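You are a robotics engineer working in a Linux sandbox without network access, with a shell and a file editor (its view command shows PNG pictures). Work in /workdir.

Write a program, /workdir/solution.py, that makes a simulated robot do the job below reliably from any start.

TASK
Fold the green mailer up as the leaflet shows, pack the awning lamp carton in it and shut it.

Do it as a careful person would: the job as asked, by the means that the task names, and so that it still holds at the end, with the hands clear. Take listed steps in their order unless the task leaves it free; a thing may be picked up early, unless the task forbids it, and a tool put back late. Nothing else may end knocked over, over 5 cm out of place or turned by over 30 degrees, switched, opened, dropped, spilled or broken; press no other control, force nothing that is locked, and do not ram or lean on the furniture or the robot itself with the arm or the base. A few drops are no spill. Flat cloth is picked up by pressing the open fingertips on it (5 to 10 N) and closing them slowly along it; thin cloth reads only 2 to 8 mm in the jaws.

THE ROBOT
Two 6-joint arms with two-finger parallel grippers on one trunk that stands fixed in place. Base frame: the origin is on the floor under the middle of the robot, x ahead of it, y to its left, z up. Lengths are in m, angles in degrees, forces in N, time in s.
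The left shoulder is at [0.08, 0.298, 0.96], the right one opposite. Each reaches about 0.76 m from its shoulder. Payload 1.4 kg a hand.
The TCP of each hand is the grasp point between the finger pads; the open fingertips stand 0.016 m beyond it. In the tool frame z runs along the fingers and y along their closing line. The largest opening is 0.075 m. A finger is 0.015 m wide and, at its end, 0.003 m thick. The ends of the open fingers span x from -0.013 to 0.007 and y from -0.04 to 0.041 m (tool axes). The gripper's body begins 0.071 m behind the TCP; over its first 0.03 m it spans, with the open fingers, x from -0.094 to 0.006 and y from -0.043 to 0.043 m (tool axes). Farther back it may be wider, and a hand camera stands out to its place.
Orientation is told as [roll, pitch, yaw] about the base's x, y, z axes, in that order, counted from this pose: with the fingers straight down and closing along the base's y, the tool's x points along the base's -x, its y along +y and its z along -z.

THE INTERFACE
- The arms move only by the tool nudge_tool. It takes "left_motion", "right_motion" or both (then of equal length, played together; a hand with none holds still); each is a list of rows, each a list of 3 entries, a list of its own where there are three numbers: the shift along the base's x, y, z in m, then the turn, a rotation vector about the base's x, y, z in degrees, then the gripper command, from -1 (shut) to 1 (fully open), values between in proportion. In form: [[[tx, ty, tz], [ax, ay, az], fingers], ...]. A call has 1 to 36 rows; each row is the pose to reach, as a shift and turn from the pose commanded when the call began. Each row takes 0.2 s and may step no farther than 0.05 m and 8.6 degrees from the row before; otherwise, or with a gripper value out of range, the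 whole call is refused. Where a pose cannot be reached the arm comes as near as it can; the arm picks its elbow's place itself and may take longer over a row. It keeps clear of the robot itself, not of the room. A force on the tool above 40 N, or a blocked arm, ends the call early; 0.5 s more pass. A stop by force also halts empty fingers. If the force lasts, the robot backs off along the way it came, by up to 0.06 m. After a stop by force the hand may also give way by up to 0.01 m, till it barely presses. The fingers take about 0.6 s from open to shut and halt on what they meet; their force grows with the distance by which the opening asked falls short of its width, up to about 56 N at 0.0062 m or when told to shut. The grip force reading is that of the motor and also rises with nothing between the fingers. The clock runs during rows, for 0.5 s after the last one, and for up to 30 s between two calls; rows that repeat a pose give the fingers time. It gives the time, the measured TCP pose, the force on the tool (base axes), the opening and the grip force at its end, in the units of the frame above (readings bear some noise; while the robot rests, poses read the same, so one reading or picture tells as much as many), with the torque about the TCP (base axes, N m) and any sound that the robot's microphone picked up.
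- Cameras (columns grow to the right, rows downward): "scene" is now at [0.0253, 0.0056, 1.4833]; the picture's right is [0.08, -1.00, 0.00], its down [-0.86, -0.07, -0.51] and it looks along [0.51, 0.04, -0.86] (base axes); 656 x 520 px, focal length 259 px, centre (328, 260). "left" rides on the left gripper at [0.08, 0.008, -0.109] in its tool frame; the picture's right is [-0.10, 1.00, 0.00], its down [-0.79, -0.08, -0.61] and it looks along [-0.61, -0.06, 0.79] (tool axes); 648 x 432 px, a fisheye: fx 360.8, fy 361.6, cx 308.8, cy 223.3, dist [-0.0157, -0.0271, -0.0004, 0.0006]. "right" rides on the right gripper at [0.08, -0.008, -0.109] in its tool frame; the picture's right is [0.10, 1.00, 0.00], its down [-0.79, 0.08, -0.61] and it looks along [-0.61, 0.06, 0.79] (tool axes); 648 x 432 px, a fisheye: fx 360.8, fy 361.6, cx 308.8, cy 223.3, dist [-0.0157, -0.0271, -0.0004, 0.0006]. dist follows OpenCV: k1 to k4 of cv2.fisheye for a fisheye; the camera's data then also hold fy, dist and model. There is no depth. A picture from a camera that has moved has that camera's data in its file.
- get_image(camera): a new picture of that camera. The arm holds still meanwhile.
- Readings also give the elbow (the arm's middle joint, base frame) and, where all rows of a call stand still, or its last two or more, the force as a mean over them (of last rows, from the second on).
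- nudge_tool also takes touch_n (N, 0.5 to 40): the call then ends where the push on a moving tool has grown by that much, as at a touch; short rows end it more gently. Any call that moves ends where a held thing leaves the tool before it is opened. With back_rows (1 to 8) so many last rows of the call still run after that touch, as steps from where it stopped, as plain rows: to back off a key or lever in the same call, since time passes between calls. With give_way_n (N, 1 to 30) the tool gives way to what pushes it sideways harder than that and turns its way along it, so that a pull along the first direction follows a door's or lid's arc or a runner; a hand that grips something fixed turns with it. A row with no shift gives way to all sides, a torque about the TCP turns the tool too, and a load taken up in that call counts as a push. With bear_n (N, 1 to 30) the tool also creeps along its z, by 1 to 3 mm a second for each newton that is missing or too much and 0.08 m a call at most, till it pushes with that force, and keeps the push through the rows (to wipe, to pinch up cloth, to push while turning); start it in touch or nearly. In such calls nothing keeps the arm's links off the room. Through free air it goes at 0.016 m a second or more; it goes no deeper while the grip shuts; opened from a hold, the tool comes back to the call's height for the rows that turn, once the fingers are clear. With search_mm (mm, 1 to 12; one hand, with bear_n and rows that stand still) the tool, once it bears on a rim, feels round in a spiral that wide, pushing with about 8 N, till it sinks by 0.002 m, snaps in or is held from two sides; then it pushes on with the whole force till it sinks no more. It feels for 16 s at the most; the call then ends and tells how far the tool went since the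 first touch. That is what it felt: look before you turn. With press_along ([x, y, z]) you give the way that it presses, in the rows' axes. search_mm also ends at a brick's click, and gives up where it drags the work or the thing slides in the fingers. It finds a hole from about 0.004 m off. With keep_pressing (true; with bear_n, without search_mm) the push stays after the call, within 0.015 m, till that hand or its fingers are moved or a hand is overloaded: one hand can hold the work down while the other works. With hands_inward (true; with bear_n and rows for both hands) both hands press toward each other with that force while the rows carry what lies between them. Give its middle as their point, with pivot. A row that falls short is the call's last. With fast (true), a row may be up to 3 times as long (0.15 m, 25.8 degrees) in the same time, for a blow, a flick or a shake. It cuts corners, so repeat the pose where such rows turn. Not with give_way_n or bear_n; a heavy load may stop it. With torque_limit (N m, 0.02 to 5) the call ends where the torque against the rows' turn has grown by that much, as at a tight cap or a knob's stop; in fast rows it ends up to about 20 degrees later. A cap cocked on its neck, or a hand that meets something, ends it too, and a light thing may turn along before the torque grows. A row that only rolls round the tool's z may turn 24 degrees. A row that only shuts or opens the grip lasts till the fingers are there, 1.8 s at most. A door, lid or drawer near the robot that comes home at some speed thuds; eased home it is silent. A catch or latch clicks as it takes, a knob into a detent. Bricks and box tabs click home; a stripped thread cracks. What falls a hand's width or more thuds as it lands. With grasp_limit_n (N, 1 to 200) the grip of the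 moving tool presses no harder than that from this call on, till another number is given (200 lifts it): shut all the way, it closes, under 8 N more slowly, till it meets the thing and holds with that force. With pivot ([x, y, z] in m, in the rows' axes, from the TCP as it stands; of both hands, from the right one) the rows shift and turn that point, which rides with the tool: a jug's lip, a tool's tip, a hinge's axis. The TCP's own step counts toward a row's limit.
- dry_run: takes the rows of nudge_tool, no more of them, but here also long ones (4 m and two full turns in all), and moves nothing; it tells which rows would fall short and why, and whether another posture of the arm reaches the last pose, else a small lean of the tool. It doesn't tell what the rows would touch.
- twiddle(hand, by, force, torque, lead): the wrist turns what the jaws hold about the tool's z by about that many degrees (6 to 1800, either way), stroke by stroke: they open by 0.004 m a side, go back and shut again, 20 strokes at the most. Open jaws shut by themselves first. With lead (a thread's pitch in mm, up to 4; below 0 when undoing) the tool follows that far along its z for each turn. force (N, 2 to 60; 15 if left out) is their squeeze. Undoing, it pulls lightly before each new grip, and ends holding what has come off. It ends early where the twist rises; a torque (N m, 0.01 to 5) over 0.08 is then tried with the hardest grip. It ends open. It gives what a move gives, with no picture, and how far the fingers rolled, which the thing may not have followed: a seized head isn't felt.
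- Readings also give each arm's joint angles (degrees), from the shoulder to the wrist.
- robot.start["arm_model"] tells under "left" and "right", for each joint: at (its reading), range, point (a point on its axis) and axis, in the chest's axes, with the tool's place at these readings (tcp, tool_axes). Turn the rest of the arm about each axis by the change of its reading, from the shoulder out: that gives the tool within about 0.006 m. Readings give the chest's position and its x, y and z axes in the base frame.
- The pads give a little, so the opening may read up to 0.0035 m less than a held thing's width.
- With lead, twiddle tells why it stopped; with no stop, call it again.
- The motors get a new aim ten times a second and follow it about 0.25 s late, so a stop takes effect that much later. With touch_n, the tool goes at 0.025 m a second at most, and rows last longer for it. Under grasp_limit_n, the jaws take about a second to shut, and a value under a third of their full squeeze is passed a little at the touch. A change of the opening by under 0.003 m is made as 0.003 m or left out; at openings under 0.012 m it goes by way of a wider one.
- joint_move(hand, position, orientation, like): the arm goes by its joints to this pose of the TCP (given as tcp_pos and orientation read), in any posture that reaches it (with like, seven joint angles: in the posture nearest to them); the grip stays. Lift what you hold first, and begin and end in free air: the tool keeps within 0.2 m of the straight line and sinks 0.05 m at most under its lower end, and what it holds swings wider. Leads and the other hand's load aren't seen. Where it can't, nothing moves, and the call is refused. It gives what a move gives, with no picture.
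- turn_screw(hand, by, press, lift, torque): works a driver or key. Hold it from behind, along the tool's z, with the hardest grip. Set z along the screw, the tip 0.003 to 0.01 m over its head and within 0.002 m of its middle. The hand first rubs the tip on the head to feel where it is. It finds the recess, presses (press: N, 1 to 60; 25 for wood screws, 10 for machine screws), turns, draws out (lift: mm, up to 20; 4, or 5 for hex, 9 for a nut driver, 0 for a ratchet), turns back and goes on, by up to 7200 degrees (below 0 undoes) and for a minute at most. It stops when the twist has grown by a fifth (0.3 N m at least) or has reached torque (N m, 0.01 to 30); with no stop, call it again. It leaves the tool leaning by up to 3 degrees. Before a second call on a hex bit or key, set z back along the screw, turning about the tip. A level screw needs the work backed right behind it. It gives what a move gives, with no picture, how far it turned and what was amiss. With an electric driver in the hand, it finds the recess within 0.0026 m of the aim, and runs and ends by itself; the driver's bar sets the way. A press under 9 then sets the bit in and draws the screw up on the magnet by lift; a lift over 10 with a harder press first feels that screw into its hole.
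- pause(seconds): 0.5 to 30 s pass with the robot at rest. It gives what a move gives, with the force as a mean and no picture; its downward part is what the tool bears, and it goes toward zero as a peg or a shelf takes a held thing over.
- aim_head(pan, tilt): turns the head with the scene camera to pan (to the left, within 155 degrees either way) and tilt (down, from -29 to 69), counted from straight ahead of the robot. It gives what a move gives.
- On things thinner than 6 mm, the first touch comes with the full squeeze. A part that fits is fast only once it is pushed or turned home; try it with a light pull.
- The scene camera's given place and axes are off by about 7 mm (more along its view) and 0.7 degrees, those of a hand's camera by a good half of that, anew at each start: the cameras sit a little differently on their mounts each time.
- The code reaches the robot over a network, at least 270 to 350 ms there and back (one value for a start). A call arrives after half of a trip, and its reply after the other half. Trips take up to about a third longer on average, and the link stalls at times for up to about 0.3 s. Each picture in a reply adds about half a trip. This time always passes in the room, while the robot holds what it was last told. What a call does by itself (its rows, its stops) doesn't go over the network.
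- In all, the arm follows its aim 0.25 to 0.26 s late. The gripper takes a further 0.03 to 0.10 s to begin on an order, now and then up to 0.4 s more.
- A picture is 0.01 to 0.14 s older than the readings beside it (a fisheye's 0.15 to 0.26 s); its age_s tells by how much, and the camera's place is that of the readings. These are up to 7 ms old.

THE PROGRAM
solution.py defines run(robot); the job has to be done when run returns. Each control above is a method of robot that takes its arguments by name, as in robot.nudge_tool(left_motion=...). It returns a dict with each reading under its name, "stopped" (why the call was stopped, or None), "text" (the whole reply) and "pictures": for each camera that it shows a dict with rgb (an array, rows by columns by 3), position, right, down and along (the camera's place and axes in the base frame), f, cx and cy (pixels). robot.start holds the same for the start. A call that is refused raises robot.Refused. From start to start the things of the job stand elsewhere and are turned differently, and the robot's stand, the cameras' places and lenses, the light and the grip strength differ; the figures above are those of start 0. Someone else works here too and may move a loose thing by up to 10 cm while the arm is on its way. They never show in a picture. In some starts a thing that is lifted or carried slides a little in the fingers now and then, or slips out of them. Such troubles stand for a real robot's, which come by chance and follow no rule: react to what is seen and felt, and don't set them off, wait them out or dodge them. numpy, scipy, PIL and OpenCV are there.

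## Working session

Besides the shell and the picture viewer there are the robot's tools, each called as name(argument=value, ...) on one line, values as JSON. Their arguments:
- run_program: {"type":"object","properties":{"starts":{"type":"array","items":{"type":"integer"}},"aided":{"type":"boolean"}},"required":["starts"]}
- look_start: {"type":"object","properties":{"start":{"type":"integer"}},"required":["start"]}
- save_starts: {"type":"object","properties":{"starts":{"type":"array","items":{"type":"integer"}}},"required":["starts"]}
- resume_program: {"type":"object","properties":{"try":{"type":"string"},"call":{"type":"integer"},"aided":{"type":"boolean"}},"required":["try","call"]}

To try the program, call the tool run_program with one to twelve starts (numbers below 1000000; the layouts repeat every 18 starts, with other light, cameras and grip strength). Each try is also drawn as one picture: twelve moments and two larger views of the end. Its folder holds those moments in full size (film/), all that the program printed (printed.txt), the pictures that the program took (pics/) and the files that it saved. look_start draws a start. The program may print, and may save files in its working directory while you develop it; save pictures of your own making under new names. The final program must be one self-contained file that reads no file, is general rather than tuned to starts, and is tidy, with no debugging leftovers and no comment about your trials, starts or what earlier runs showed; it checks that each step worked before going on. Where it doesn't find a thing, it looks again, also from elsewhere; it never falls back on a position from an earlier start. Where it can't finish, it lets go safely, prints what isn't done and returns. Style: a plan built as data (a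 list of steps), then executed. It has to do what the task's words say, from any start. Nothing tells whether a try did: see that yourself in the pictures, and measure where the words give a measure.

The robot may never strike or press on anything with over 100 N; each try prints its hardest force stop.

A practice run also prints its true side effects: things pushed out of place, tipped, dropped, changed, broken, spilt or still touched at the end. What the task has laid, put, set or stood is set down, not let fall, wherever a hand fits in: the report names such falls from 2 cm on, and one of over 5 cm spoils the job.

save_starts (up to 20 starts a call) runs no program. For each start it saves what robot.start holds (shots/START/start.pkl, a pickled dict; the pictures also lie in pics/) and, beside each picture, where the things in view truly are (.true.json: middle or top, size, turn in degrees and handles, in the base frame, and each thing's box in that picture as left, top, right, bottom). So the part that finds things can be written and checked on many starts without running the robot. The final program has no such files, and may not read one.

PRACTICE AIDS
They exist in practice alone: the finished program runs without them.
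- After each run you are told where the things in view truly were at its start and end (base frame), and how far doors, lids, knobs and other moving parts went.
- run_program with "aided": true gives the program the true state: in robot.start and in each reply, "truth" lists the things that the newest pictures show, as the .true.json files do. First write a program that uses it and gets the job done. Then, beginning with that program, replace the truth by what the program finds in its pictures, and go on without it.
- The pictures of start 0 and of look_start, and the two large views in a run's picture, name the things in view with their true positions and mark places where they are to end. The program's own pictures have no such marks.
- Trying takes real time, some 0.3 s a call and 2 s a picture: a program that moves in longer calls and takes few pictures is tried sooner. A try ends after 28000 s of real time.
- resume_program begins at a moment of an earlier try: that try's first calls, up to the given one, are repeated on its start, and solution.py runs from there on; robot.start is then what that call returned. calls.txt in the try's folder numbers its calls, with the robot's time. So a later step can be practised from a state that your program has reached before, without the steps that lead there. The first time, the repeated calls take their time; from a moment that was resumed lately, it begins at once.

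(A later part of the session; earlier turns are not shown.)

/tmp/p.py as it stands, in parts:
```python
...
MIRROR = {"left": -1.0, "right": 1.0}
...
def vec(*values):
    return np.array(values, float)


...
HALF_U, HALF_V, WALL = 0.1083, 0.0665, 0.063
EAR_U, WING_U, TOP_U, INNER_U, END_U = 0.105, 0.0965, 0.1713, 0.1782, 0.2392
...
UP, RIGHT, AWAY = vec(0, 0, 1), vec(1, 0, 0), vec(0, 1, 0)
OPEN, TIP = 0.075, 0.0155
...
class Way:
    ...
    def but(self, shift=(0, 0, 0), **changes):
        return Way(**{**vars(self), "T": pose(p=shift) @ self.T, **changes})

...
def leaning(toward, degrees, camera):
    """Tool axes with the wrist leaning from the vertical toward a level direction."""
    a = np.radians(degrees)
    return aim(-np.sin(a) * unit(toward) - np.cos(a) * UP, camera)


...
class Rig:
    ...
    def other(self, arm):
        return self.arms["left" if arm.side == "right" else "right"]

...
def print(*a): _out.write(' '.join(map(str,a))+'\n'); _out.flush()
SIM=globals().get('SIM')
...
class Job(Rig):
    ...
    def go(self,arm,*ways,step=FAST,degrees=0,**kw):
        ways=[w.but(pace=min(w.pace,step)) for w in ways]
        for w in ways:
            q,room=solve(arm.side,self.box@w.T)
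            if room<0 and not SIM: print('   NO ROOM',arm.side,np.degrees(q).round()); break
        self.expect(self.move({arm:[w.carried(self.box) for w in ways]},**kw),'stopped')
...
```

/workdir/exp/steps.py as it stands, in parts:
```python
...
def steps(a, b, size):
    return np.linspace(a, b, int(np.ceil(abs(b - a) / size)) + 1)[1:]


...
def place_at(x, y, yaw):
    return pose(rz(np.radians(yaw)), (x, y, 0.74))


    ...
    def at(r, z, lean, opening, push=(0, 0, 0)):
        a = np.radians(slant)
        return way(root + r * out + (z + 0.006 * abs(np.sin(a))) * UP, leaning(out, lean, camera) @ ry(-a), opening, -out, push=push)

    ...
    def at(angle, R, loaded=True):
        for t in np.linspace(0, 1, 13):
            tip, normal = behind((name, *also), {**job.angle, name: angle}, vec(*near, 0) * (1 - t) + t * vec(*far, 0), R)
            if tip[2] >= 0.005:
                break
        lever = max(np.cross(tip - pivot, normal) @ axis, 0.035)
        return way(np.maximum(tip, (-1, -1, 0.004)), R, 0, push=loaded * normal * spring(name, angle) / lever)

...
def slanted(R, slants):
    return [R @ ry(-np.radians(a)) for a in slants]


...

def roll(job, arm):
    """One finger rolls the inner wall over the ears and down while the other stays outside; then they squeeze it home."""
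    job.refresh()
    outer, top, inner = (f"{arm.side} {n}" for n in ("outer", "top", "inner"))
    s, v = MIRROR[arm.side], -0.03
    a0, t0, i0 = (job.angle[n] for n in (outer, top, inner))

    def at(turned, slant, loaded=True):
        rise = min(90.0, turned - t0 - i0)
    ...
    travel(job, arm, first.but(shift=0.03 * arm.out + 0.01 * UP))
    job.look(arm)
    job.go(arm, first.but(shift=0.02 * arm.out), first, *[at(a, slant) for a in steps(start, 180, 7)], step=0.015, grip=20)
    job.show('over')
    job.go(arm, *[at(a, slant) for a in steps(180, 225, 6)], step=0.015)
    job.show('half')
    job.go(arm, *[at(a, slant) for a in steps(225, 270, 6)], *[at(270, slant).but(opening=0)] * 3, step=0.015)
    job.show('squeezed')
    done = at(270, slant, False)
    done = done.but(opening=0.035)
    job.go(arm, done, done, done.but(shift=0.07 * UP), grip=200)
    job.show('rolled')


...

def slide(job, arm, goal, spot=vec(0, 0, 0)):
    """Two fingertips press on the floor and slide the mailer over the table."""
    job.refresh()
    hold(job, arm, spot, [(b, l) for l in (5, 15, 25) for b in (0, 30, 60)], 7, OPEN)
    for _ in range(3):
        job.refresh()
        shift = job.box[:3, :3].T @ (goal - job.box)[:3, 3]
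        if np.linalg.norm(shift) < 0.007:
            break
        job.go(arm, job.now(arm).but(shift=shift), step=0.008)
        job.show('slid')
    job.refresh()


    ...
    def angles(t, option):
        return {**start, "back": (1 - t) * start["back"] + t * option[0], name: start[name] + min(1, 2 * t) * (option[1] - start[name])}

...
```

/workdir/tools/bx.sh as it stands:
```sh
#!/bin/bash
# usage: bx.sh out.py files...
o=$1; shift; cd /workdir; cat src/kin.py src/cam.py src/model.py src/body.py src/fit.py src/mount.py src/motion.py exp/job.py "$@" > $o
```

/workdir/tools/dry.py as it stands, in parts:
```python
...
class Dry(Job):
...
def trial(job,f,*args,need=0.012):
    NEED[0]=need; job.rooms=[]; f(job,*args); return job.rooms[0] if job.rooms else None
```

```bash
cd /workdir; cat > exp/m3.py <<'E'
def plan(job):
    s=job.memo.setdefault('side','left' if job.box[1,3]>0 else 'right'); L=job.arms[s]; R=job.other(L); o=L.out; m=MIRROR[s]; t=R.side
    W=(SIM and SIM.P.get('W')) or (0.41,0.17,-88); W=(W[0],-m*W[1],W[2] if m<0 else -180-W[2])
    x1=job.memo.setdefault('x1',min(W[0],job.box[0,3]-0.005))
    across=[(b,l) for l in (25,35,45) for b in (90,70,50,30)]; far=[(b,l) for l in (40,48) for b in (90,70,50)]
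    def flap(a): g=MIRROR[a.side]; return (sweep,a,a.side+' outer',(g*0.158,-0.03),(g*0.238,-0.03),slanted(leaning(a.out,40,-AWAY),range(8,41,4)),92,(a.side+' top',a.side+' inner'))
    def front_ear(a): g=MIRROR[a.side]; return (sweep,a,a.side+' front ear',(g*0.148,-0.1),(g*0.166,-0.1),[leaning(a.out,l,c) for l in (15,25,35,5) for c in (a.out,a.out-0.5*AWAY,a.out-AWAY)],168)
    def back_ear(a): g=MIRROR[a.side]; return (sweep,a,a.side+' back ear',(g*0.147,0.105),(g*0.1665,0.105),slanted(leaning(a.out,45,-AWAY),range(12,41,4)),168)
    def pry_flap(a): return (pry,a,a.side+' inner',a.out*INNER_U,a.out,0.061,-AWAY,range(12,41,4))
    return [(park,R),
      (pry,L,s+' back ear',o*EAR_U+0.093*AWAY,o,0.0624,-AWAY),
      (hold,R,-0.05*o-0.015*AWAY,across),
      (sweep,L,s+' back ear',(m*0.147,0.093),(m*0.1665,0.093),slanted(leaning(o,40,-AWAY),range(0,41,4)),170),
      (let_go,R),(drag,L,place_at(x1,*W[1:])),
      (hold,R,-0.05*o-0.015*AWAY,across),
      (raise_back,L,False),(raise_back,L,False,30),(let_go,R),(park,R),
      (slide,L,place_at(*W)),(let_go,L),                                                   #11 12
      (pry,L,'front',0.035*o-HALF_V*AWAY,-AWAY,0.0629,o,(0,10,20)),                        #13
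      (hold,R,-0.065*o+0.025*AWAY,far),
      (sweep,L,'front',(m*0.035,-0.109),(m*0.035,-0.1285),[leaning(-AWAY,l,o) for l in (35,30,25,20,15,10)],145,(),30),
      front_ear(L),back_ear(L),pry_flap(L),flap(L),(let_go,R),                             #16..20
      (hold,L,0.06*o+0.0*AWAY,[(90,l) for l in (30,20)]),                                  #21
      front_ear(R),back_ear(R),pry_flap(R),flap(R),                                        #22..25
      (raise_back,R,True),(let_go,L),(roll,L),                                             #26..28
      (unpinch,R),(park,R),(hold,L,0.04*o-0.01*AWAY,[(0,15),(30,15),(60,15)]),(roll,R),(park,R),(let_go,L),(park,L)]
def main(job):
    P=plan(job); a,b=(SIM and SIM.P.get('range')) or globals().get('RANGE',(0,99))
    for k,(f,*args) in list(enumerate(P))[a:b]:
        print('==',k,f.__name__,args[0].side,args[1] if len(args)>1 and isinstance(args[1],str) else ''); f(job,*args)
E
tools/bx.sh /tmp/p.py exp/steps.py exp/m3.py
cat > /tmp/t2.py <<'E'
exec(open('/workdir/tools/dry.py').read())
AFTER={13:{'front':16},15:{'front':86},16:{'left front ear':90},17:{'left back ear':90},18:{'left inner':15},19:{'left outer':22,'left top':41},22:{'right front ear':90},23:{'right back ear':90},24:{'right inner':15},25:{'right outer':22,'right top':41},26:{'back':90},28:{'left outer':90,'left top':90,'left inner':90}}
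ks=list(range(13,33)); print(' '*22,' '.join(f'{k:7}' for k in ks if k not in(20,27,29,30)))
for W in [(x,y,a) for x in (.39,.41) for y in (.08,.14,.21) for a in (-78,-90,-102)]:
    J=Dry(W,{'back':48,'left back ear':76}); P=plan(J); row=[]
    for k in ks:
        f,*args=P[k]; r=trial(J,f,*args); J.angles.update(AFTER.get(k,{}))
        if r: row.append(f'{r[0]:4}/{r[1]:<2}')
    print(f'{str(W):22}',' '.join(row))
E
python3 /tmp/t2.py
```

```text
                            13      14      15      16      17      18      19      21      22      23      24      25      26      28      31      32
(0.39, 0.08, -78)        17/0     0/3    12/4    48/0    18/2     8/7     7/0    -1/0    31/0    18/2     8/7    24/0    15/2     6/3   -10/0     9/6 
(0.39, 0.08, -90)        18/1    16/0     8/5    48/0    18/2     8/7    24/0    -1/0    26/0    18/2     8/7    24/0    15/2    11/4   -19/0     2/3 
(0.39, 0.08, -102)        9/2    27/0    12/5    48/0    18/2     8/7    24/0    -1/0    23/0    18/2     8/7     7/0    17/1    11/4   -25/0    -7/1 
(0.39, 0.14, -78)        23/0    -3/1     3/5    48/0    18/2     8/7     8/0    -1/0    26/0    18/2     8/7    24/0    -1/3     6/3   -16/0     7/4 
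(0.39, 0.14, -90)        13/0    -2/3    16/4    48/0    18/2     8/7    24/0    -1/0    23/0    18/2     8/7    24/0     0/2    11/4   -24/0    -4/2 
(0.39, 0.14, -102)       11/2    27/0    14/5    31/0    18/2     8/7    24/0    -1/0    21/0    18/2     8/7     7/0    15/2    11/4   -27/0    -9/1 
(0.39, 0.21, -78)        25/0    -3/3    13/4    48/0    18/2     8/7    24/0    -1/0    21/0    18/2     8/7    24/0   -42/4     4/3   -23/0     3/3 
(0.39, 0.21, -90)        19/0     5/3    16/4    28/0    18/2     8/7    24/0    -1/0    19/0    18/2     8/7    24/0   -22/4    11/4   -27/0    -5/1 
(0.39, 0.21, -102)       17/0     6/0    16/5    52/1    18/2     8/7    19/2    -1/0    19/0    18/2   -27/7     7/0   -22/4    11/4   -28/0    -7/0 
(0.41, 0.08, -78)        28/1    16/0     3/2    48/0    18/2     8/7    24/0    -1/0    31/0    18/2     8/7    24/0    -1/3    12/3   -11/0     9/6 
(0.41, 0.08, -90)        22/2    27/0     9/1    48/0    18/2     8/7    24/0    -1/0    26/0    18/2     8/7    24/0    15/2    11/4   -20/0     4/3 
(0.41, 0.08, -102)       -2/2    27/0    12/2    48/0    18/2     8/7    24/0    -1/0    23/0    18/2     8/7    24/0    17/1    11/4   -26/0    -4/1 
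(0.41, 0.14, -78)        12/0    -4/3    17/3    48/0    18/2     8/7    24/0    -1/0    26/0    18/2     8/7    24/0   -18/3    11/4   -17/0    10/4 
(0.41, 0.14, -90)        20/2    27/0    11/5    48/0    18/2     8/7    24/0    -1/0    23/0    18/2     8/7    24/0    -1/3    11/4   -24/0    -1/2 
(0.41, 0.14, -102)        1/2    27/0    15/2    31/0    18/2     8/7    23/0    -1/0    22/0    18/2     8/7    24/0    15/2    11/4   -27/0    -7/0 
(0.41, 0.21, -78)        16/0    -2/3    20/3    48/0    18/2     8/7    24/0    -1/0    22/0    18/3     8/7    24/0   -43/5    11/4   -23/0     5/3 
(0.41, 0.21, -90)        13/1    21/0    13/3    31/0    18/2     8/7    24/0    -1/0    20/0    18/2     8/7    24/0   -39/4    11/4   -27/0    -5/2 
(0.41, 0.21, -102)        8/0     7/0    15/4    52/1    18/2     8/7    22/3    -1/0    20/0    18/2   -47/7    24/0   -22/4    11/4   -28/0   -16/1 
```

```bash
cd /workdir; python3 - <<'E'
s=open('exp/m3.py').read()
a=s.index("      (slide,L"); b=s.index("def main")
s=s[:a]+'''      (slide,L,place_at(*W)),back_ear(R),(park,R),(let_go,L),                              #11..14
      (pry,L,'front',0.035*o-HALF_V*AWAY,-AWAY,0.0629,o,(0,10,20,30)),                     #15
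      (hold,R,-0.07*o+0.02*AWAY,far),
      (sweep,L,'front',(m*0.035,-0.109),(m*0.035,-0.1285),[leaning(-AWAY,l,o) for l in (35,30,25,20,15,10)],145,(),30),
      front_ear(L),back_ear(L),pry_flap(L),flap(L),(raise_back,L,True),(let_go,R),         #18..23
      front_ear(R),pry_flap(R),flap(R),(roll,R,True),                                      #24..27
      (unpinch,L),(roll,L,False),(park,L),(unpinch,R),(park,R)]
'''+s[b:]
s=s.replace("far=[(b,l) for l in (40,48) for b in (90,70,50)]","far=[(b,l) for l in (40,35,46) for b in (90,70,50,30)]")
open('exp/m3.py','w').write(s)
s=open('exp/steps.py').read()
s=s.replace("def roll(job, arm):","def roll(job, arm, stay):")
s=s.replace("""    done = at(270, slant, False)
    done = done.but(opening=0.035)
""","""    if stay:
        return job.go(arm, at(270, slant).but(opening=0, push=-3 * UP), grip=200)
    done = at(270, slant, False)
    done = done.but(opening=0.035)
""")
s=s.replace("for b in (0, 30, 60)], 7, OPEN)","for b in (0, 30, 60)], 9, OPEN)").replace("spot=vec(0, 0, 0)):","spot=vec(0, 0, 0)):")
open('exp/steps.py','w').write(s)
s=open('/tmp/t2.py').read()
a=s.index('AFTER='); b=s.index('for W in')
s=s[:a]+'''AFTER={12:{'right back ear':90},15:{'front':16},17:{'front':86},18:{'left front ear':90},19:{'left back ear':90},20:{'left inner':15},21:{'left outer':22,'left top':41},22:{'back':90},24:{'right front ear':90},25:{'right inner':15},26:{'right outer':22,'right top':41},27:{'right outer':90,'right top':90,'right inner':90}}
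ks=list(range(11,30)); print(' '*22,' '.join(f'{k:7}' for k in ks if k not in(13,14,23,28)))
'''+s[b:].replace("P=plan(J)","G['SIM']=type('S',(),{'P':{'W':W}}); P=plan(J); G['SIM']=None")
open('/tmp/t2.py','w').write(s)
E
tools/bx.sh /tmp/p.py exp/steps.py exp/m3.py; python3 /tmp/t2.py
```

```text
                            11      12      15      16      17      18      19      20      21      22      24      25      26      27      29
(0.39, 0.08, -78)        49/0    14/2    17/0     0/1    -1/4    48/0    18/2     8/7     7/0    17/1    20/6     8/7    12/0    11/4     6/3 
(0.39, 0.08, -90)        49/0    13/2    18/1    11/10    3/5    48/0    18/2     8/7    24/0    17/1    29/6     8/7    12/0    12/3    11/4 
(0.39, 0.08, -102)       49/0    12/2    15/3    18/1     8/5    48/0    18/2     8/7    24/0    17/1    13/0     8/7     7/0    13/2    11/4 
(0.39, 0.14, -78)        49/0    15/2    23/0    -4/5     1/5    48/0    18/2     8/7     8/0    17/1    25/6     8/7    12/0    12/3     6/3 
(0.39, 0.14, -90)        49/0    15/2    13/0    -2/8    16/4    48/0    18/2     8/7    24/0    17/1    28/6     8/7    12/0    12/3    11/4 
(0.39, 0.14, -102)       49/0    13/2    11/3    18/1    11/5    31/0    18/2     8/7    24/0    17/1    17/0     8/7     7/0    13/2    11/4 
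(0.39, 0.21, -78)        49/0    15/2    25/0    -3/8    13/4    48/0    18/2     8/7    24/0    17/1    29/6     8/7    12/0    12/3     4/3 
(0.39, 0.21, -90)        49/0    14/2    19/0     7/8    16/4    28/0    18/2     8/7    24/0    17/1    13/0     8/7    12/0    13/2    11/4 
(0.39, 0.21, -102)       49/0    11/2    17/0    10/8    17/5    52/1    18/2     8/7    19/2    17/1    17/0   -27/7     7/0    13/2    11/4 
(0.41, 0.08, -78)        49/0    14/2    28/1    12/1    -1/4    48/0    18/2     8/7    24/0    17/1    19/6     8/7    12/0    11/4    12/3 
(0.41, 0.08, -90)        49/0    13/2    22/2    18/1     4/1    48/0    18/2     8/7    24/0    17/1    29/6     8/7    12/0    12/3    11/4 
(0.41, 0.08, -102)       49/0    12/2     4/3    18/1    11/1    48/0    18/2     8/7    24/0    17/1    14/0     8/7    12/0    13/2    11/4 
(0.41, 0.14, -78)        49/0    14/2    12/0    -4/5     1/5    48/0    18/2     8/7    24/0    17/1    23/6     8/7    12/0    12/3    11/4 
(0.41, 0.14, -90)        49/0    14/2    20/2    18/1     9/1    48/0    18/2     8/7    24/0    17/1    28/6     8/7    12/0    12/3    11/4 
(0.41, 0.14, -102)       49/0    13/2     1/3    18/1    11/2    31/0    18/2     8/7    23/0    17/1    18/0     8/7    12/0    13/2    11/4 
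(0.41, 0.21, -78)        49/0    14/3    16/0    -2/8    20/3    48/0    18/2     8/7    24/0    17/1    28/6     8/7    12/0    12/3    11/4 
(0.41, 0.21, -90)        49/0    13/2    13/1    16/1    11/5    31/0    18/2     8/7    24/0    17/1    15/3     8/7    12/0    13/2    11/4 
(0.41, 0.21, -102)       49/0    11/1     8/0    10/8    23/4    52/1    18/2     8/7    22/3    17/1    19/0   -47/7    12/0    13/2    11/4 
```

```bash
cd /workdir && wc -l src/*.py exp/job.py exp/steps.py exp/m3.py sim/*.py
```

```text
   36 src/body.py
   35 src/cam.py
  128 src/fit.py
  133 src/kin.py
   67 src/model.py
  139 src/motion.py
   48 src/mount.py
   79 exp/job.py
  379 exp/steps.py
   27 exp/m3.py
   13 sim/run.py
  181 sim/world.py
 1265 total
```

```bash
cd /workdir && cat src/model.py exp/job.py
```

```text
# The mailer's frame: origin on the table under the middle of its floor, u to the right, v toward the lid, z up.
CARD = 0.003
HALF_U, HALF_V, WALL = 0.1083, 0.0665, 0.063
EAR_U, WING_U, TOP_U, INNER_U, END_U = 0.105, 0.0965, 0.1713, 0.1782, 0.2392
LID_V, FLAP_V, END_V = 0.1294, 0.2591, 0.3153


def both_halves(points):
    return points + [(-u, v) for u, v in points[::-1]]


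def make_panels():
    """name: (parent, point on the crease, direction of the crease, outline in the flat blank)"""
    panels = {
        "floor": (None, (0, 0), (1, 0), both_halves([(HALF_U, -HALF_V), (HALF_U, HALF_V)])),
        "front": ("floor", (0, -HALF_V), (-1, 0), both_halves(
            [(0.003, -0.119), (0.008, -0.1225), (0.0108, -LID_V), (EAR_U, -LID_V), (EAR_U, -HALF_V)])),
        "back": ("floor", (0, HALF_V), (1, 0), both_halves([(EAR_U, HALF_V), (EAR_U, LID_V)])),
        "lid": ("back", (0, LID_V), (1, 0), both_halves([(WING_U, LID_V), (WING_U, FLAP_V)])),
        "flap": ("lid", (0, FLAP_V), (1, 0), both_halves(
            [(0.0925, FLAP_V), (0.0918, 0.299), (0.0888, 0.3065), (0.083, 0.3122), (0.075, END_V)])),
    }
    ear = [(EAR_U, 0.0695), (0.162, 0.0695), (0.1674, 0.0745), (0.1674, 0.1118), (0.145, 0.1243), (EAR_U, 0.1272)]
    wing = [(WING_U, 0.133), (0.106, 0.1343), (0.1175, 0.1408), (0.131, 0.155), (0.141, 0.170), (0.1507, 0.188),
            (0.1507, 0.233), (WING_U, 0.2527)]
    for side, s in MIRROR.items():
        def add(name, parent, crease, outline):
            panels[f"{side} {name}"] = (parent, (s * crease, 0), (0, -s), [(s * u, v) for u, v in outline])
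        add("front ear", "front", EAR_U, [(u, -v) for u, v in ear])
        add("back ear", "back", EAR_U, ear)
        add("outer", "floor", HALF_U, [(HALF_U, -HALF_V), (TOP_U, -HALF_V), (TOP_U, HALF_V), (HALF_U, HALF_V)])
        add("top", f"{side} outer", TOP_U, [(TOP_U, -0.0635), (INNER_U, -0.0635), (INNER_U, 0.0635), (TOP_U, 0.0635)])
        add("inner", f"{side} top", INNER_U, [(INNER_U, -0.0632), (END_U, -0.0602), (END_U, 0.0602), (INNER_U, 0.0632)])
        add("wing", "lid", WING_U, wing)
    return panels


PANELS = make_panels()


def fold(angles):
    """Where each panel of the flat blank gets to, for crease angles in degrees."""
    placed = {"floor": np.eye(4)}
    for name, (parent, point, axis, _) in PANELS.items():
        if parent:
            R, pivot = turn(vec(*axis, 0) * np.radians(angles.get(name, 0.0))), vec(*point, CARD / 2)
            placed[name] = placed[parent] @ pose(R, pivot - R @ pivot)
    return placed


def trace_outline(outline, step=0.005):
    """Points along an outline with the outward direction at each, and the closed outline in short pieces."""
    corners = np.array(outline, float)
    following = np.roll(corners, -1, 0)
    sense = np.sign(np.sum(corners[:, 0] * following[:, 1] - corners[:, 1] * following[:, 0]))
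    points, outward, ring = [], [], []
    for a, b in zip(corners, following):
        n, d = max(1, round(np.linalg.norm(b - a) / step)), unit(b - a)
        points += [a + (b - a) * (i + 0.5) / n for i in range(n)]
        outward += [sense * vec(d[1], -d[0])] * n
        ring += [a + (b - a) * i / n for i in range(0, n, 3)]
    return [np.column_stack([x, np.full(len(x), z)]) for x, z in ((points, CARD / 2), (outward, 0), (ring, CARD / 2))]


OUTLINES = {name: trace_outline(panel[3]) for name, panel in PANELS.items()}
import pickle
np.set_printoptions(precision=4, suppress=True, linewidth=170)
_out=open('log.txt','w')
def print(*a): _out.write(' '.join(map(str,a))+'\n'); _out.flush()
SIM=globals().get('SIM')
GRID=[vec(0,0,0,a,b,c)*np.pi/180 for a in sorted(np.arange(-7.5,7.6,1.5),key=abs) for b in sorted(np.arange(-7.5,7.6,1.5),key=abs) for c in (0,-4,4)]
SHORT={'front wall':'front','back wall':'back','lid':'lid','tuck flap':'flap'}
for _s in SIDES:
    SHORT.update({_s+' front ear':_s+' front ear',_s+' back ear':_s+' back ear',_s+' outer wall':_s+' outer',_s+' wall top':_s+' top',_s+' inner wall':_s+' inner',_s+' lid wing':_s+' wing'})
ABBR={n:''.join(w[0] for w in n.split()).upper() if ' ' in n else n for n in PANELS}
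class Failed(Exception): pass
class Job(Rig):
    def __init__(self,robot):
        super().__init__(robot); self.angles={n:0.0 for n in PANELS if n!='floor'}; self.when={}; self.calls=0; self.log=[]; self.states={}; self.seen=set(); self.t0=time.time(); self.memo={}; self.shown={}
        self.truth(robot.start); self.box=self.true_box; self.angle=dict(self.angles)
        if not (SIM and SIM.P.get('blind')) and 'STATE' not in globals():
            for s,a in self.arms.items(): a.mount=fit_mount(View(robot.start['pictures'][s]),s,0.075)[0]
        if 'STATE' in globals():
            st=pickle.loads(STATE)
            for s in SIDES: self.arms[s].__dict__.update(st.pop(s))
            self.__dict__.update(st)
    def truth(self,r):
        for t in r.get('truth') or []:
            n=t['name'][13:]
            if t['name']=='green mailer': self.true_box=pose(rz(np.radians(t['yaw'])),[t['centre'][0],t['centre'][1],0.74]); self.tilt=(t['tilt'],round(t['centre'][2]*1e3-741.5))
            elif n in SHORT: self.angles[SHORT[n]]=t['now']; self.when[SHORT[n]]=self.calls
            elif 'carton' in t['name']: self.carton=t
    def state(self): return pickle.dumps({**{s:vars(self.arms[s]) for s in SIDES},**{k:getattr(self,k) for k in ('calls','seen','box','angle','angles','true_box','memo')}})
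    def note(self,r):
        (super().note(r) if 'left_opening' in r else None); self.truth(r); self.calls+=1; self.states[self.calls]=self.state()
        extra=[l for l in r['text'].split('\n') if l.strip() and not l.startswith(('left_','right_','chest','head','time_s','stops so far','left joints','right joints'))]
        if extra and not r.get('pictures'): print('   TEXT',self.calls,' '.join(extra)[:230])
        self.log.append(dict(call=self.calls,want={s:a.want for s,a in self.arms.items()},offset={s:a.offset for s,a in self.arms.items()},r=r,box=self.true_box,angles=dict(self.angles)))
    def go(self,arm,*ways,step=FAST,degrees=0,**kw):
        ways=[w.but(pace=min(w.pace,step)) for w in ways]
        for w in ways:
            q,room=solve(arm.side,self.box@w.T)
            if room<0 and not SIM: print('   NO ROOM',arm.side,np.degrees(q).round()); break
        self.expect(self.move({arm:[w.carried(self.box) for w in ways]},**kw),'stopped')
    def expect(self,ok,what):
        if not ok: raise Failed(what)
    def now(self,arm): return arm.wanted().carried(inverse(self.box))
    def tips(self,arm):
        T=inverse(self.true_box)@(SIM.body(arm.side+'T') if SIM else arm.measured())
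        return apply(T,vec(0,0,TIP))
    def show(self,tag,**kw):
        if not SIM and globals().get('PICS') and tag not in ('tilted','pinched'):
            for c in PICS: self.note(self.robot.get_image(camera=c))
        B=self.true_box
        print(f"[{self.calls}] {tag} {self.reply['time_s']:.0f}s @{B[0,3]*1e3:.0f},{B[1,3]*1e3:.0f},{np.degrees(np.arctan2(B[1,0],B[0,0])):.0f}"+(f' tilt{self.tilt}' if self.tilt[0] or abs(self.tilt[1])>1 else ''),
              ' '.join(f"{s[0]}{(self.tips(a)*1e3).round().astype(int).tolist()}w{a.opening*1e3:.0f}".replace(' ','') for s,a in self.arms.items() if self.tips(a)[2]<0.2),
              ' '.join(f'{ABBR[k]}={v:.0f}' for k,v in self.angles.items() if abs(v-self.shown.get(k,0))>2.5))
        self.shown={k:v if abs(v-self.shown.get(k,0))>2.5 else self.shown.get(k,0) for k,v in self.angles.items()}
        if SIM and SIM.P.get('film'): SIM.film.append((tag,SIM.shot(**{**SIM.P.get('view',{}),**kw})))
    def look(self,arm):
        s=arm.side
        if SIM and SIM.P.get('blind'):
            self.note(self.robot.pause(seconds=0.2)); self.box=self.true_box; self.angle=dict(self.angles); e=SIM.P.get('err',0)
            arm.offset=solve(s,pose(p=SIM.rng.normal(0,e,3))@SIM.body(s+'T'))[0]-arm.joints; return
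        r=self.robot.get_image(camera=s); self.note(r); V=View(r['pictures'][s]); self.box=self.true_box; self.angle=dict(self.angles)
        first=s not in self.seen; self.seen.add(s); q=arm.joints; M=arm.mount; dq0=arm.offset; C0=inverse(arm.measured()@M)@self.box; x0=np.zeros(6)
        if first:
            k=best_overlap(V,[nudged(x)@C0 for x in GRID],fold(self.angle))
            F=Fit([(V,lambda x:nudged(x)@C0)],lambda x:self.angle,[0.015]*3+[0.07]*3,GRID[k],reaches=(24,16,10,6))
            x0=solve(s,self.box@inverse(nudged(F.x)@C0)@inverse(M))[0]-q-dq0
        F=Fit([(V,lambda x:inverse(forward(s,q+dq0+x)@M)@self.box)],lambda x:self.angle,np.radians([1,1,1,2,2,2])*(3 if first else 0.6),x0,reaches=(20,12,6,3))
        before=arm.measured()
        if F.count>30: arm.offset=dq0+F.x
        print('   look',s,F.count,round(F.rms,2),np.degrees(arm.offset).round(1),'moved',(self.box[:3,:3].T@(arm.measured()-before)[:3,3]*1000).round(1))
        self.states[self.calls]=self.state()
    def refresh(self): self.box=self.true_box; self.angle=dict(self.angles)
def run(robot):
    job=Job(robot)
    try: main(job)
    except Failed as e: job.show('FAILED '+str(e))
    except Exception:
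        import traceback; print(traceback.format_exc())
    if not SIM: pickle.dump(dict(log=job.log,states=job.states),open('log.pkl','wb')); print('real',round(time.time()-job.t0))
    return job
```

```bash
cd /workdir && cat src/motion.py src/body.py exp/m3.py
```

```text
UP, RIGHT, AWAY = vec(0, 0, 1), vec(1, 0, 0), vec(0, 1, 0)
OPEN, TIP = 0.075, 0.0155
FAST, STEADY, GENTLE = 0.047, 0.015, 0.004
JOINT_FRICTION = np.radians([0.4, 0.88, 0.95, 1.05, 0.95, 1.0])
JOINT_STIFFNESS = vec(75, 75, 75, 13, 13, 10)


class Way:
    """A point on a hand's way: the tool's pose, the opening, the force and moment with which the fingertips push,
    and the longest row by which it is approached."""

    def __init__(self, T, opening, push=(0, 0, 0), twist=(0, 0, 0), pace=FAST):
        self.T, self.opening, self.push, self.twist, self.pace = T, opening, vec(*push), vec(*twist), pace

    def carried(self, M):
        return self.but(T=M @ self.T, push=M[:3, :3] @ self.push, twist=M[:3, :3] @ self.twist)

    def but(self, shift=(0, 0, 0), **changes):
        return Way(**{**vars(self), "T": pose(p=shift) @ self.T, **changes})

    def toward(self, other, t):
        return Way(blend(self.T, other.T, t), other.opening if other.opening == 0 else
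                   (1 - t) * self.opening + t * other.opening,
                   (1 - t) * self.push + t * other.push, (1 - t) * self.twist + t * other.twist)


def way(tip, R, opening, finger=None, **more):
    """The fingertips' middle at `tip`, or the inner edge of the end of the finger that lies toward `finger`."""
    across = 0 if finger is None else np.sign(R[:, 1] @ finger) * opening / 2
    return Way(pose(R, tip - R @ vec(0, across, TIP)), opening, **more)


def leaning(toward, degrees, camera):
    """Tool axes with the wrist leaning from the vertical toward a level direction."""
    a = np.radians(degrees)
    return aim(-np.sin(a) * unit(toward) - np.cos(a) * UP, camera)


def about(point, axis, degrees):
    R = turn(unit(axis) * np.radians(degrees))
    return pose(R, point - R @ point)


class Arm:
    """One arm: what it was told, what it reads, and how its true joint angles differ from those."""

    def __init__(self, side, reply):
        self.side, self.out = side, MIRROR[side] * RIGHT
        self.offset = np.zeros(6)
        self.note(reply)
        self.asked = self.opening
        self.restart(reply)

    def note(self, reply):
        self.joints = solve(self.side, read_pose(reply, self.side))[0]
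        self.opening, self.squeeze = reply[self.side + "_opening"], reply[self.side + "_gripper_force"]

    def restart(self, reply):
        self.command, self.want, self.aim = read_pose(reply, self.side), self.joints, self.joints
        self.lead, self.push, self.twist = np.zeros(6), np.zeros(3), np.zeros(3)

    def catch_up(self):
        """Infers what the arm is commanded to, after the robot has cut a motion short."""
        self.want, self.push, self.twist = self.joints, np.zeros(3), np.zeros(3)
        self.aim = self.joints + JOINT_FRICTION * self.lead
        self.command = forward(self.side, self.aim)

    def measured(self):
        return forward(self.side, self.joints + self.offset)

    def wanted(self):
        return Way(forward(self.side, self.want + self.offset), self.asked, self.push, self.twist)

    def command_for(self, goal):
        """The pose to command so that the soft joints, against their friction, bring the tool to the goal."""
        q = np.clip(solve(self.side, goal.T)[0] - self.offset, JOINT_LOW, JOINT_HIGH)
        self.lead = np.clip(self.lead + (q - self.want) / np.radians(0.25), -1, 1)
        self.want, self.asked, self.push, self.twist = q, goal.opening, goal.push, goal.twist
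        self.aim = np.clip(q + JOINT_FRICTION * self.lead + self.strain(q, goal), JOINT_LOW, JOINT_HIGH)
        return forward(self.side, self.aim)

    def strain(self, q, goal):
        """How far the joints yield under the push of a way."""
        wrench = np.r_[goal.push, goal.twist + np.cross(TIP * goal.T[:3, 2], goal.push)]
        return jacobian(self.side, q).T @ wrench / JOINT_STIFFNESS if wrench.any() else 0.0


class Rig:
    """The robot's two arms."""

    def __init__(self, robot):
        self.robot, self.reply = robot, robot.start
        self.arms = {side: Arm(side, robot.start) for side in SIDES}

    def note(self, reply):
        self.reply = reply
        for arm in self.arms.values():
            arm.note(reply)
            if reply["stopped"]:
                arm.restart(reply)

    def other(self, arm):
        return self.arms["left" if arm.side == "right" else "right"]

    def move(self, ways, grip=None):
        """Takes each arm through its list of ways, given in the base frame; tells whether it got through unstopped."""
        count = max(map(len, ways.values()))
        ways = {arm: [arm.wanted()] + path + path[-1:] * (count - len(path)) for arm, path in ways.items()}
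        rows = {arm: [] for arm in ways}
        last = {arm: arm.command for arm in ways}

        def parts(pairs, length, angle):
            return max(int(max(d / length, np.degrees(a) / angle)) + 1 for d, a in (gap(A, B) for A, B in pairs))

        for k in range(count):
            n = parts([(path[k].T, path[k + 1].T) for path in ways.values()], min(p[k + 1].pace for p in ways.values()), 8)
            for i in range(n):
                goals = {arm: arm.command_for(path[k].toward(path[k + 1], (i + 1) / n)) for arm, path in ways.items()}
                m = parts([(last[arm], goals[arm]) for arm in ways], 0.049, 8.4)
                for arm in ways:
                    rows[arm] += [(blend(last[arm], goals[arm], (j + 1) / m), arm.asked) for j in range(m)]
                last = goals
        for k in range(0, max(map(len, rows.values())), 36):
            motions = {"grasp_limit_n": grip} if grip else {}
            for arm in ways:
                C, arm.command = arm.command, rows[arm][k:k + 36][-1][0]
                motions[arm.side + "_motion"] = [
                    [(T[:3, 3] - C[:3, 3]).tolist(), np.degrees(rotvec(T[:3, :3] @ C[:3, :3].T)).tolist(),
                     float(np.clip(2 * opening / OPEN - 1, -1, 1))] for T, opening in rows[arm][k:k + 36]]
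            self.note(self.robot.nudge_tool(**motions))
            if self.reply["stopped"]:
                return False
            if "out of reach" in self.reply["text"]:
                for arm in ways:
                    arm.catch_up()
                return False
        return True


# An arm as balls: (frame, centre, radius). Frames: finger (y from the pad's face), tool, wrist link, forearm.
BALLS = [("finger", (0, 0.001, 0.012), 0.007), ("finger", (-0.002, 0.003, -0.009), 0.011),
         ("finger", (-0.034, 0.012, -0.036), 0.012), ("finger", (-0.087, 0.017, -0.062), 0.012),
         ("finger", (0, 0.016, -0.053), 0.012), ("tool", (-0.003, 0.036, -0.075), 0.012),
         ("tool", (-0.003, -0.036, -0.075), 0.012), ("tool", (-0.085, 0.036, -0.08), 0.012),
         ("tool", (-0.085, -0.036, -0.08), 0.012), ("tool", (-0.044, 0, -0.112), 0.033),
         ("tool", (-0.044, 0, -0.168), 0.036), ("tool", (-0.09, 0, -0.102), 0.016), ("tool", (0.012, 0, -0.116), 0.013),
         ("tool", (0.05, 0, -0.116), 0.013), ("tool", (0.089, 0, -0.12), 0.021), ("wrist", (0.074, 0, 0), 0.036),
         ("wrist", (0.071, 0, 0.025), 0.034), ("wrist", (0.005, 0, 0.072), 0.053), ("forearm", (-0.06, 0, -0.023), 0.035),
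         ("forearm", (-0.13, 0, -0.035), 0.038), ("forearm", (-0.2, 0, -0.05), 0.04)]
PLATFORM = vec(-0.3, -0.436, 0.784), vec(0.158, 0.436, 0.865)
BALL_FRAME = np.array([{"wrist": 1, "forearm": 2}.get(f, 0) for f, _, _ in BALLS] + [0] * 5)
BALL_CENTRE = np.array([c for _, c, _ in BALLS] + [vec(*c) * (1, -1, 1) for _, c, _ in BALLS[:5]])
BALL_RADIUS = np.array([r for _, _, r in BALLS + BALLS[:5]])
BALL_SPREAD = np.outer([0.5] * 5 + [0] * (len(BALLS) - 5) + [-0.5] * 5, vec(0, 1, 0))


def balls(side, q, opening):
    T, points, _ = chain(side, q)
    frames = np.array([T, pose(rz(q[0]) @ ry(q[1:4].sum()), points[4]), pose(rz(q[0]) @ ry(q[1:3].sum()), points[3])])
    F = frames[BALL_FRAME]
    return np.einsum("nij,nj->ni", F[:, :3, :3], BALL_CENTRE + opening * BALL_SPREAD) + F[:, :3, 3]


def body_clearance(side, centres):
    """Room between an arm's balls and the robot's platform and that arm's own foot."""
    outside = np.maximum(PLATFORM[0] - centres, centres - PLATFORM[1])
    platform = np.linalg.norm(np.maximum(outside, 0), axis=1) + np.minimum(outside.max(1), 0)
    foot = np.linalg.norm(centres[:, :2] - arm_base(side)[:2], axis=1) - 0.08 + 9 * (centres[:, 2] > 1.03)
    return (np.minimum(platform, foot) - BALL_RADIUS).min()


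def arm_clearance(a, b):
    return (np.linalg.norm(a[:, None] - b, axis=2) - BALL_RADIUS[:, None] - BALL_RADIUS).min()
def plan(job):
    s=job.memo.setdefault('side','left' if job.box[1,3]>0 else 'right'); L=job.arms[s]; R=job.other(L); o=L.out; m=MIRROR[s]; t=R.side
    W=(SIM and SIM.P.get('W')) or (0.41,0.17,-88); W=(W[0],-m*W[1],W[2] if m<0 else -180-W[2])
    x1=job.memo.setdefault('x1',min(W[0],job.box[0,3]-0.005))
    across=[(b,l) for l in (25,35,45) for b in (90,70,50,30)]; far=[(b,l) for l in (40,35,46) for b in (90,70,50,30)]
    def flap(a): g=MIRROR[a.side]; return (sweep,a,a.side+' outer',(g*0.158,-0.03),(g*0.238,-0.03),slanted(leaning(a.out,40,-AWAY),range(8,41,4)),92,(a.side+' top',a.side+' inner'))
    def front_ear(a): g=MIRROR[a.side]; return (sweep,a,a.side+' front ear',(g*0.148,-0.1),(g*0.166,-0.1),[leaning(a.out,l,c) for l in (15,25,35,5) for c in (a.out,a.out-0.5*AWAY,a.out-AWAY)],168)
    def back_ear(a): g=MIRROR[a.side]; return (sweep,a,a.side+' back ear',(g*0.147,0.105),(g*0.1665,0.105),slanted(leaning(a.out,45,-AWAY),range(12,41,4)),168)
    def pry_flap(a): return (pry,a,a.side+' inner',a.out*INNER_U,a.out,0.061,-AWAY,range(12,41,4))
    return [(park,R),
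      (pry,L,s+' back ear',o*EAR_U+0.093*AWAY,o,0.0624,-AWAY),
      (hold,R,-0.05*o-0.015*AWAY,across),
      (sweep,L,s+' back ear',(m*0.147,0.093),(m*0.1665,0.093),slanted(leaning(o,40,-AWAY),range(0,41,4)),170),
      (let_go,R),(drag,L,place_at(x1,*W[1:])),
      (hold,R,-0.05*o-0.015*AWAY,across),
      (raise_back,L,False),(raise_back,L,False,30),(let_go,R),(park,R),
      (slide,L,place_at(*W)),back_ear(R),(park,R),(let_go,L),                              #11..14
      (pry,L,'front',0.035*o-HALF_V*AWAY,-AWAY,0.0629,o,(0,10,20,30)),                     #15
      (hold,R,-0.07*o+0.02*AWAY,far),
      (sweep,L,'front',(m*0.035,-0.109),(m*0.035,-0.1285),[leaning(-AWAY,l,o) for l in (35,30,25,20,15,10)],145,(),30),
      front_ear(L),back_ear(L),pry_flap(L),flap(L),(raise_back,L,True),(let_go,R),         #18..23
      front_ear(R),pry_flap(R),flap(R),(roll,R,True),                                      #24..27
      (unpinch,L),(roll,L,False),(park,L),(unpinch,R),(park,R)]
def main(job):
    P=plan(job); a,b=(SIM and SIM.P.get('range')) or globals().get('RANGE',(0,99))
    for k,(f,*args) in list(enumerate(P))[a:b]:
        print('==',k,f.__name__,args[0].side,args[1] if len(args)>1 and isinstance(args[1],str) else ''); f(job,*args)
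```

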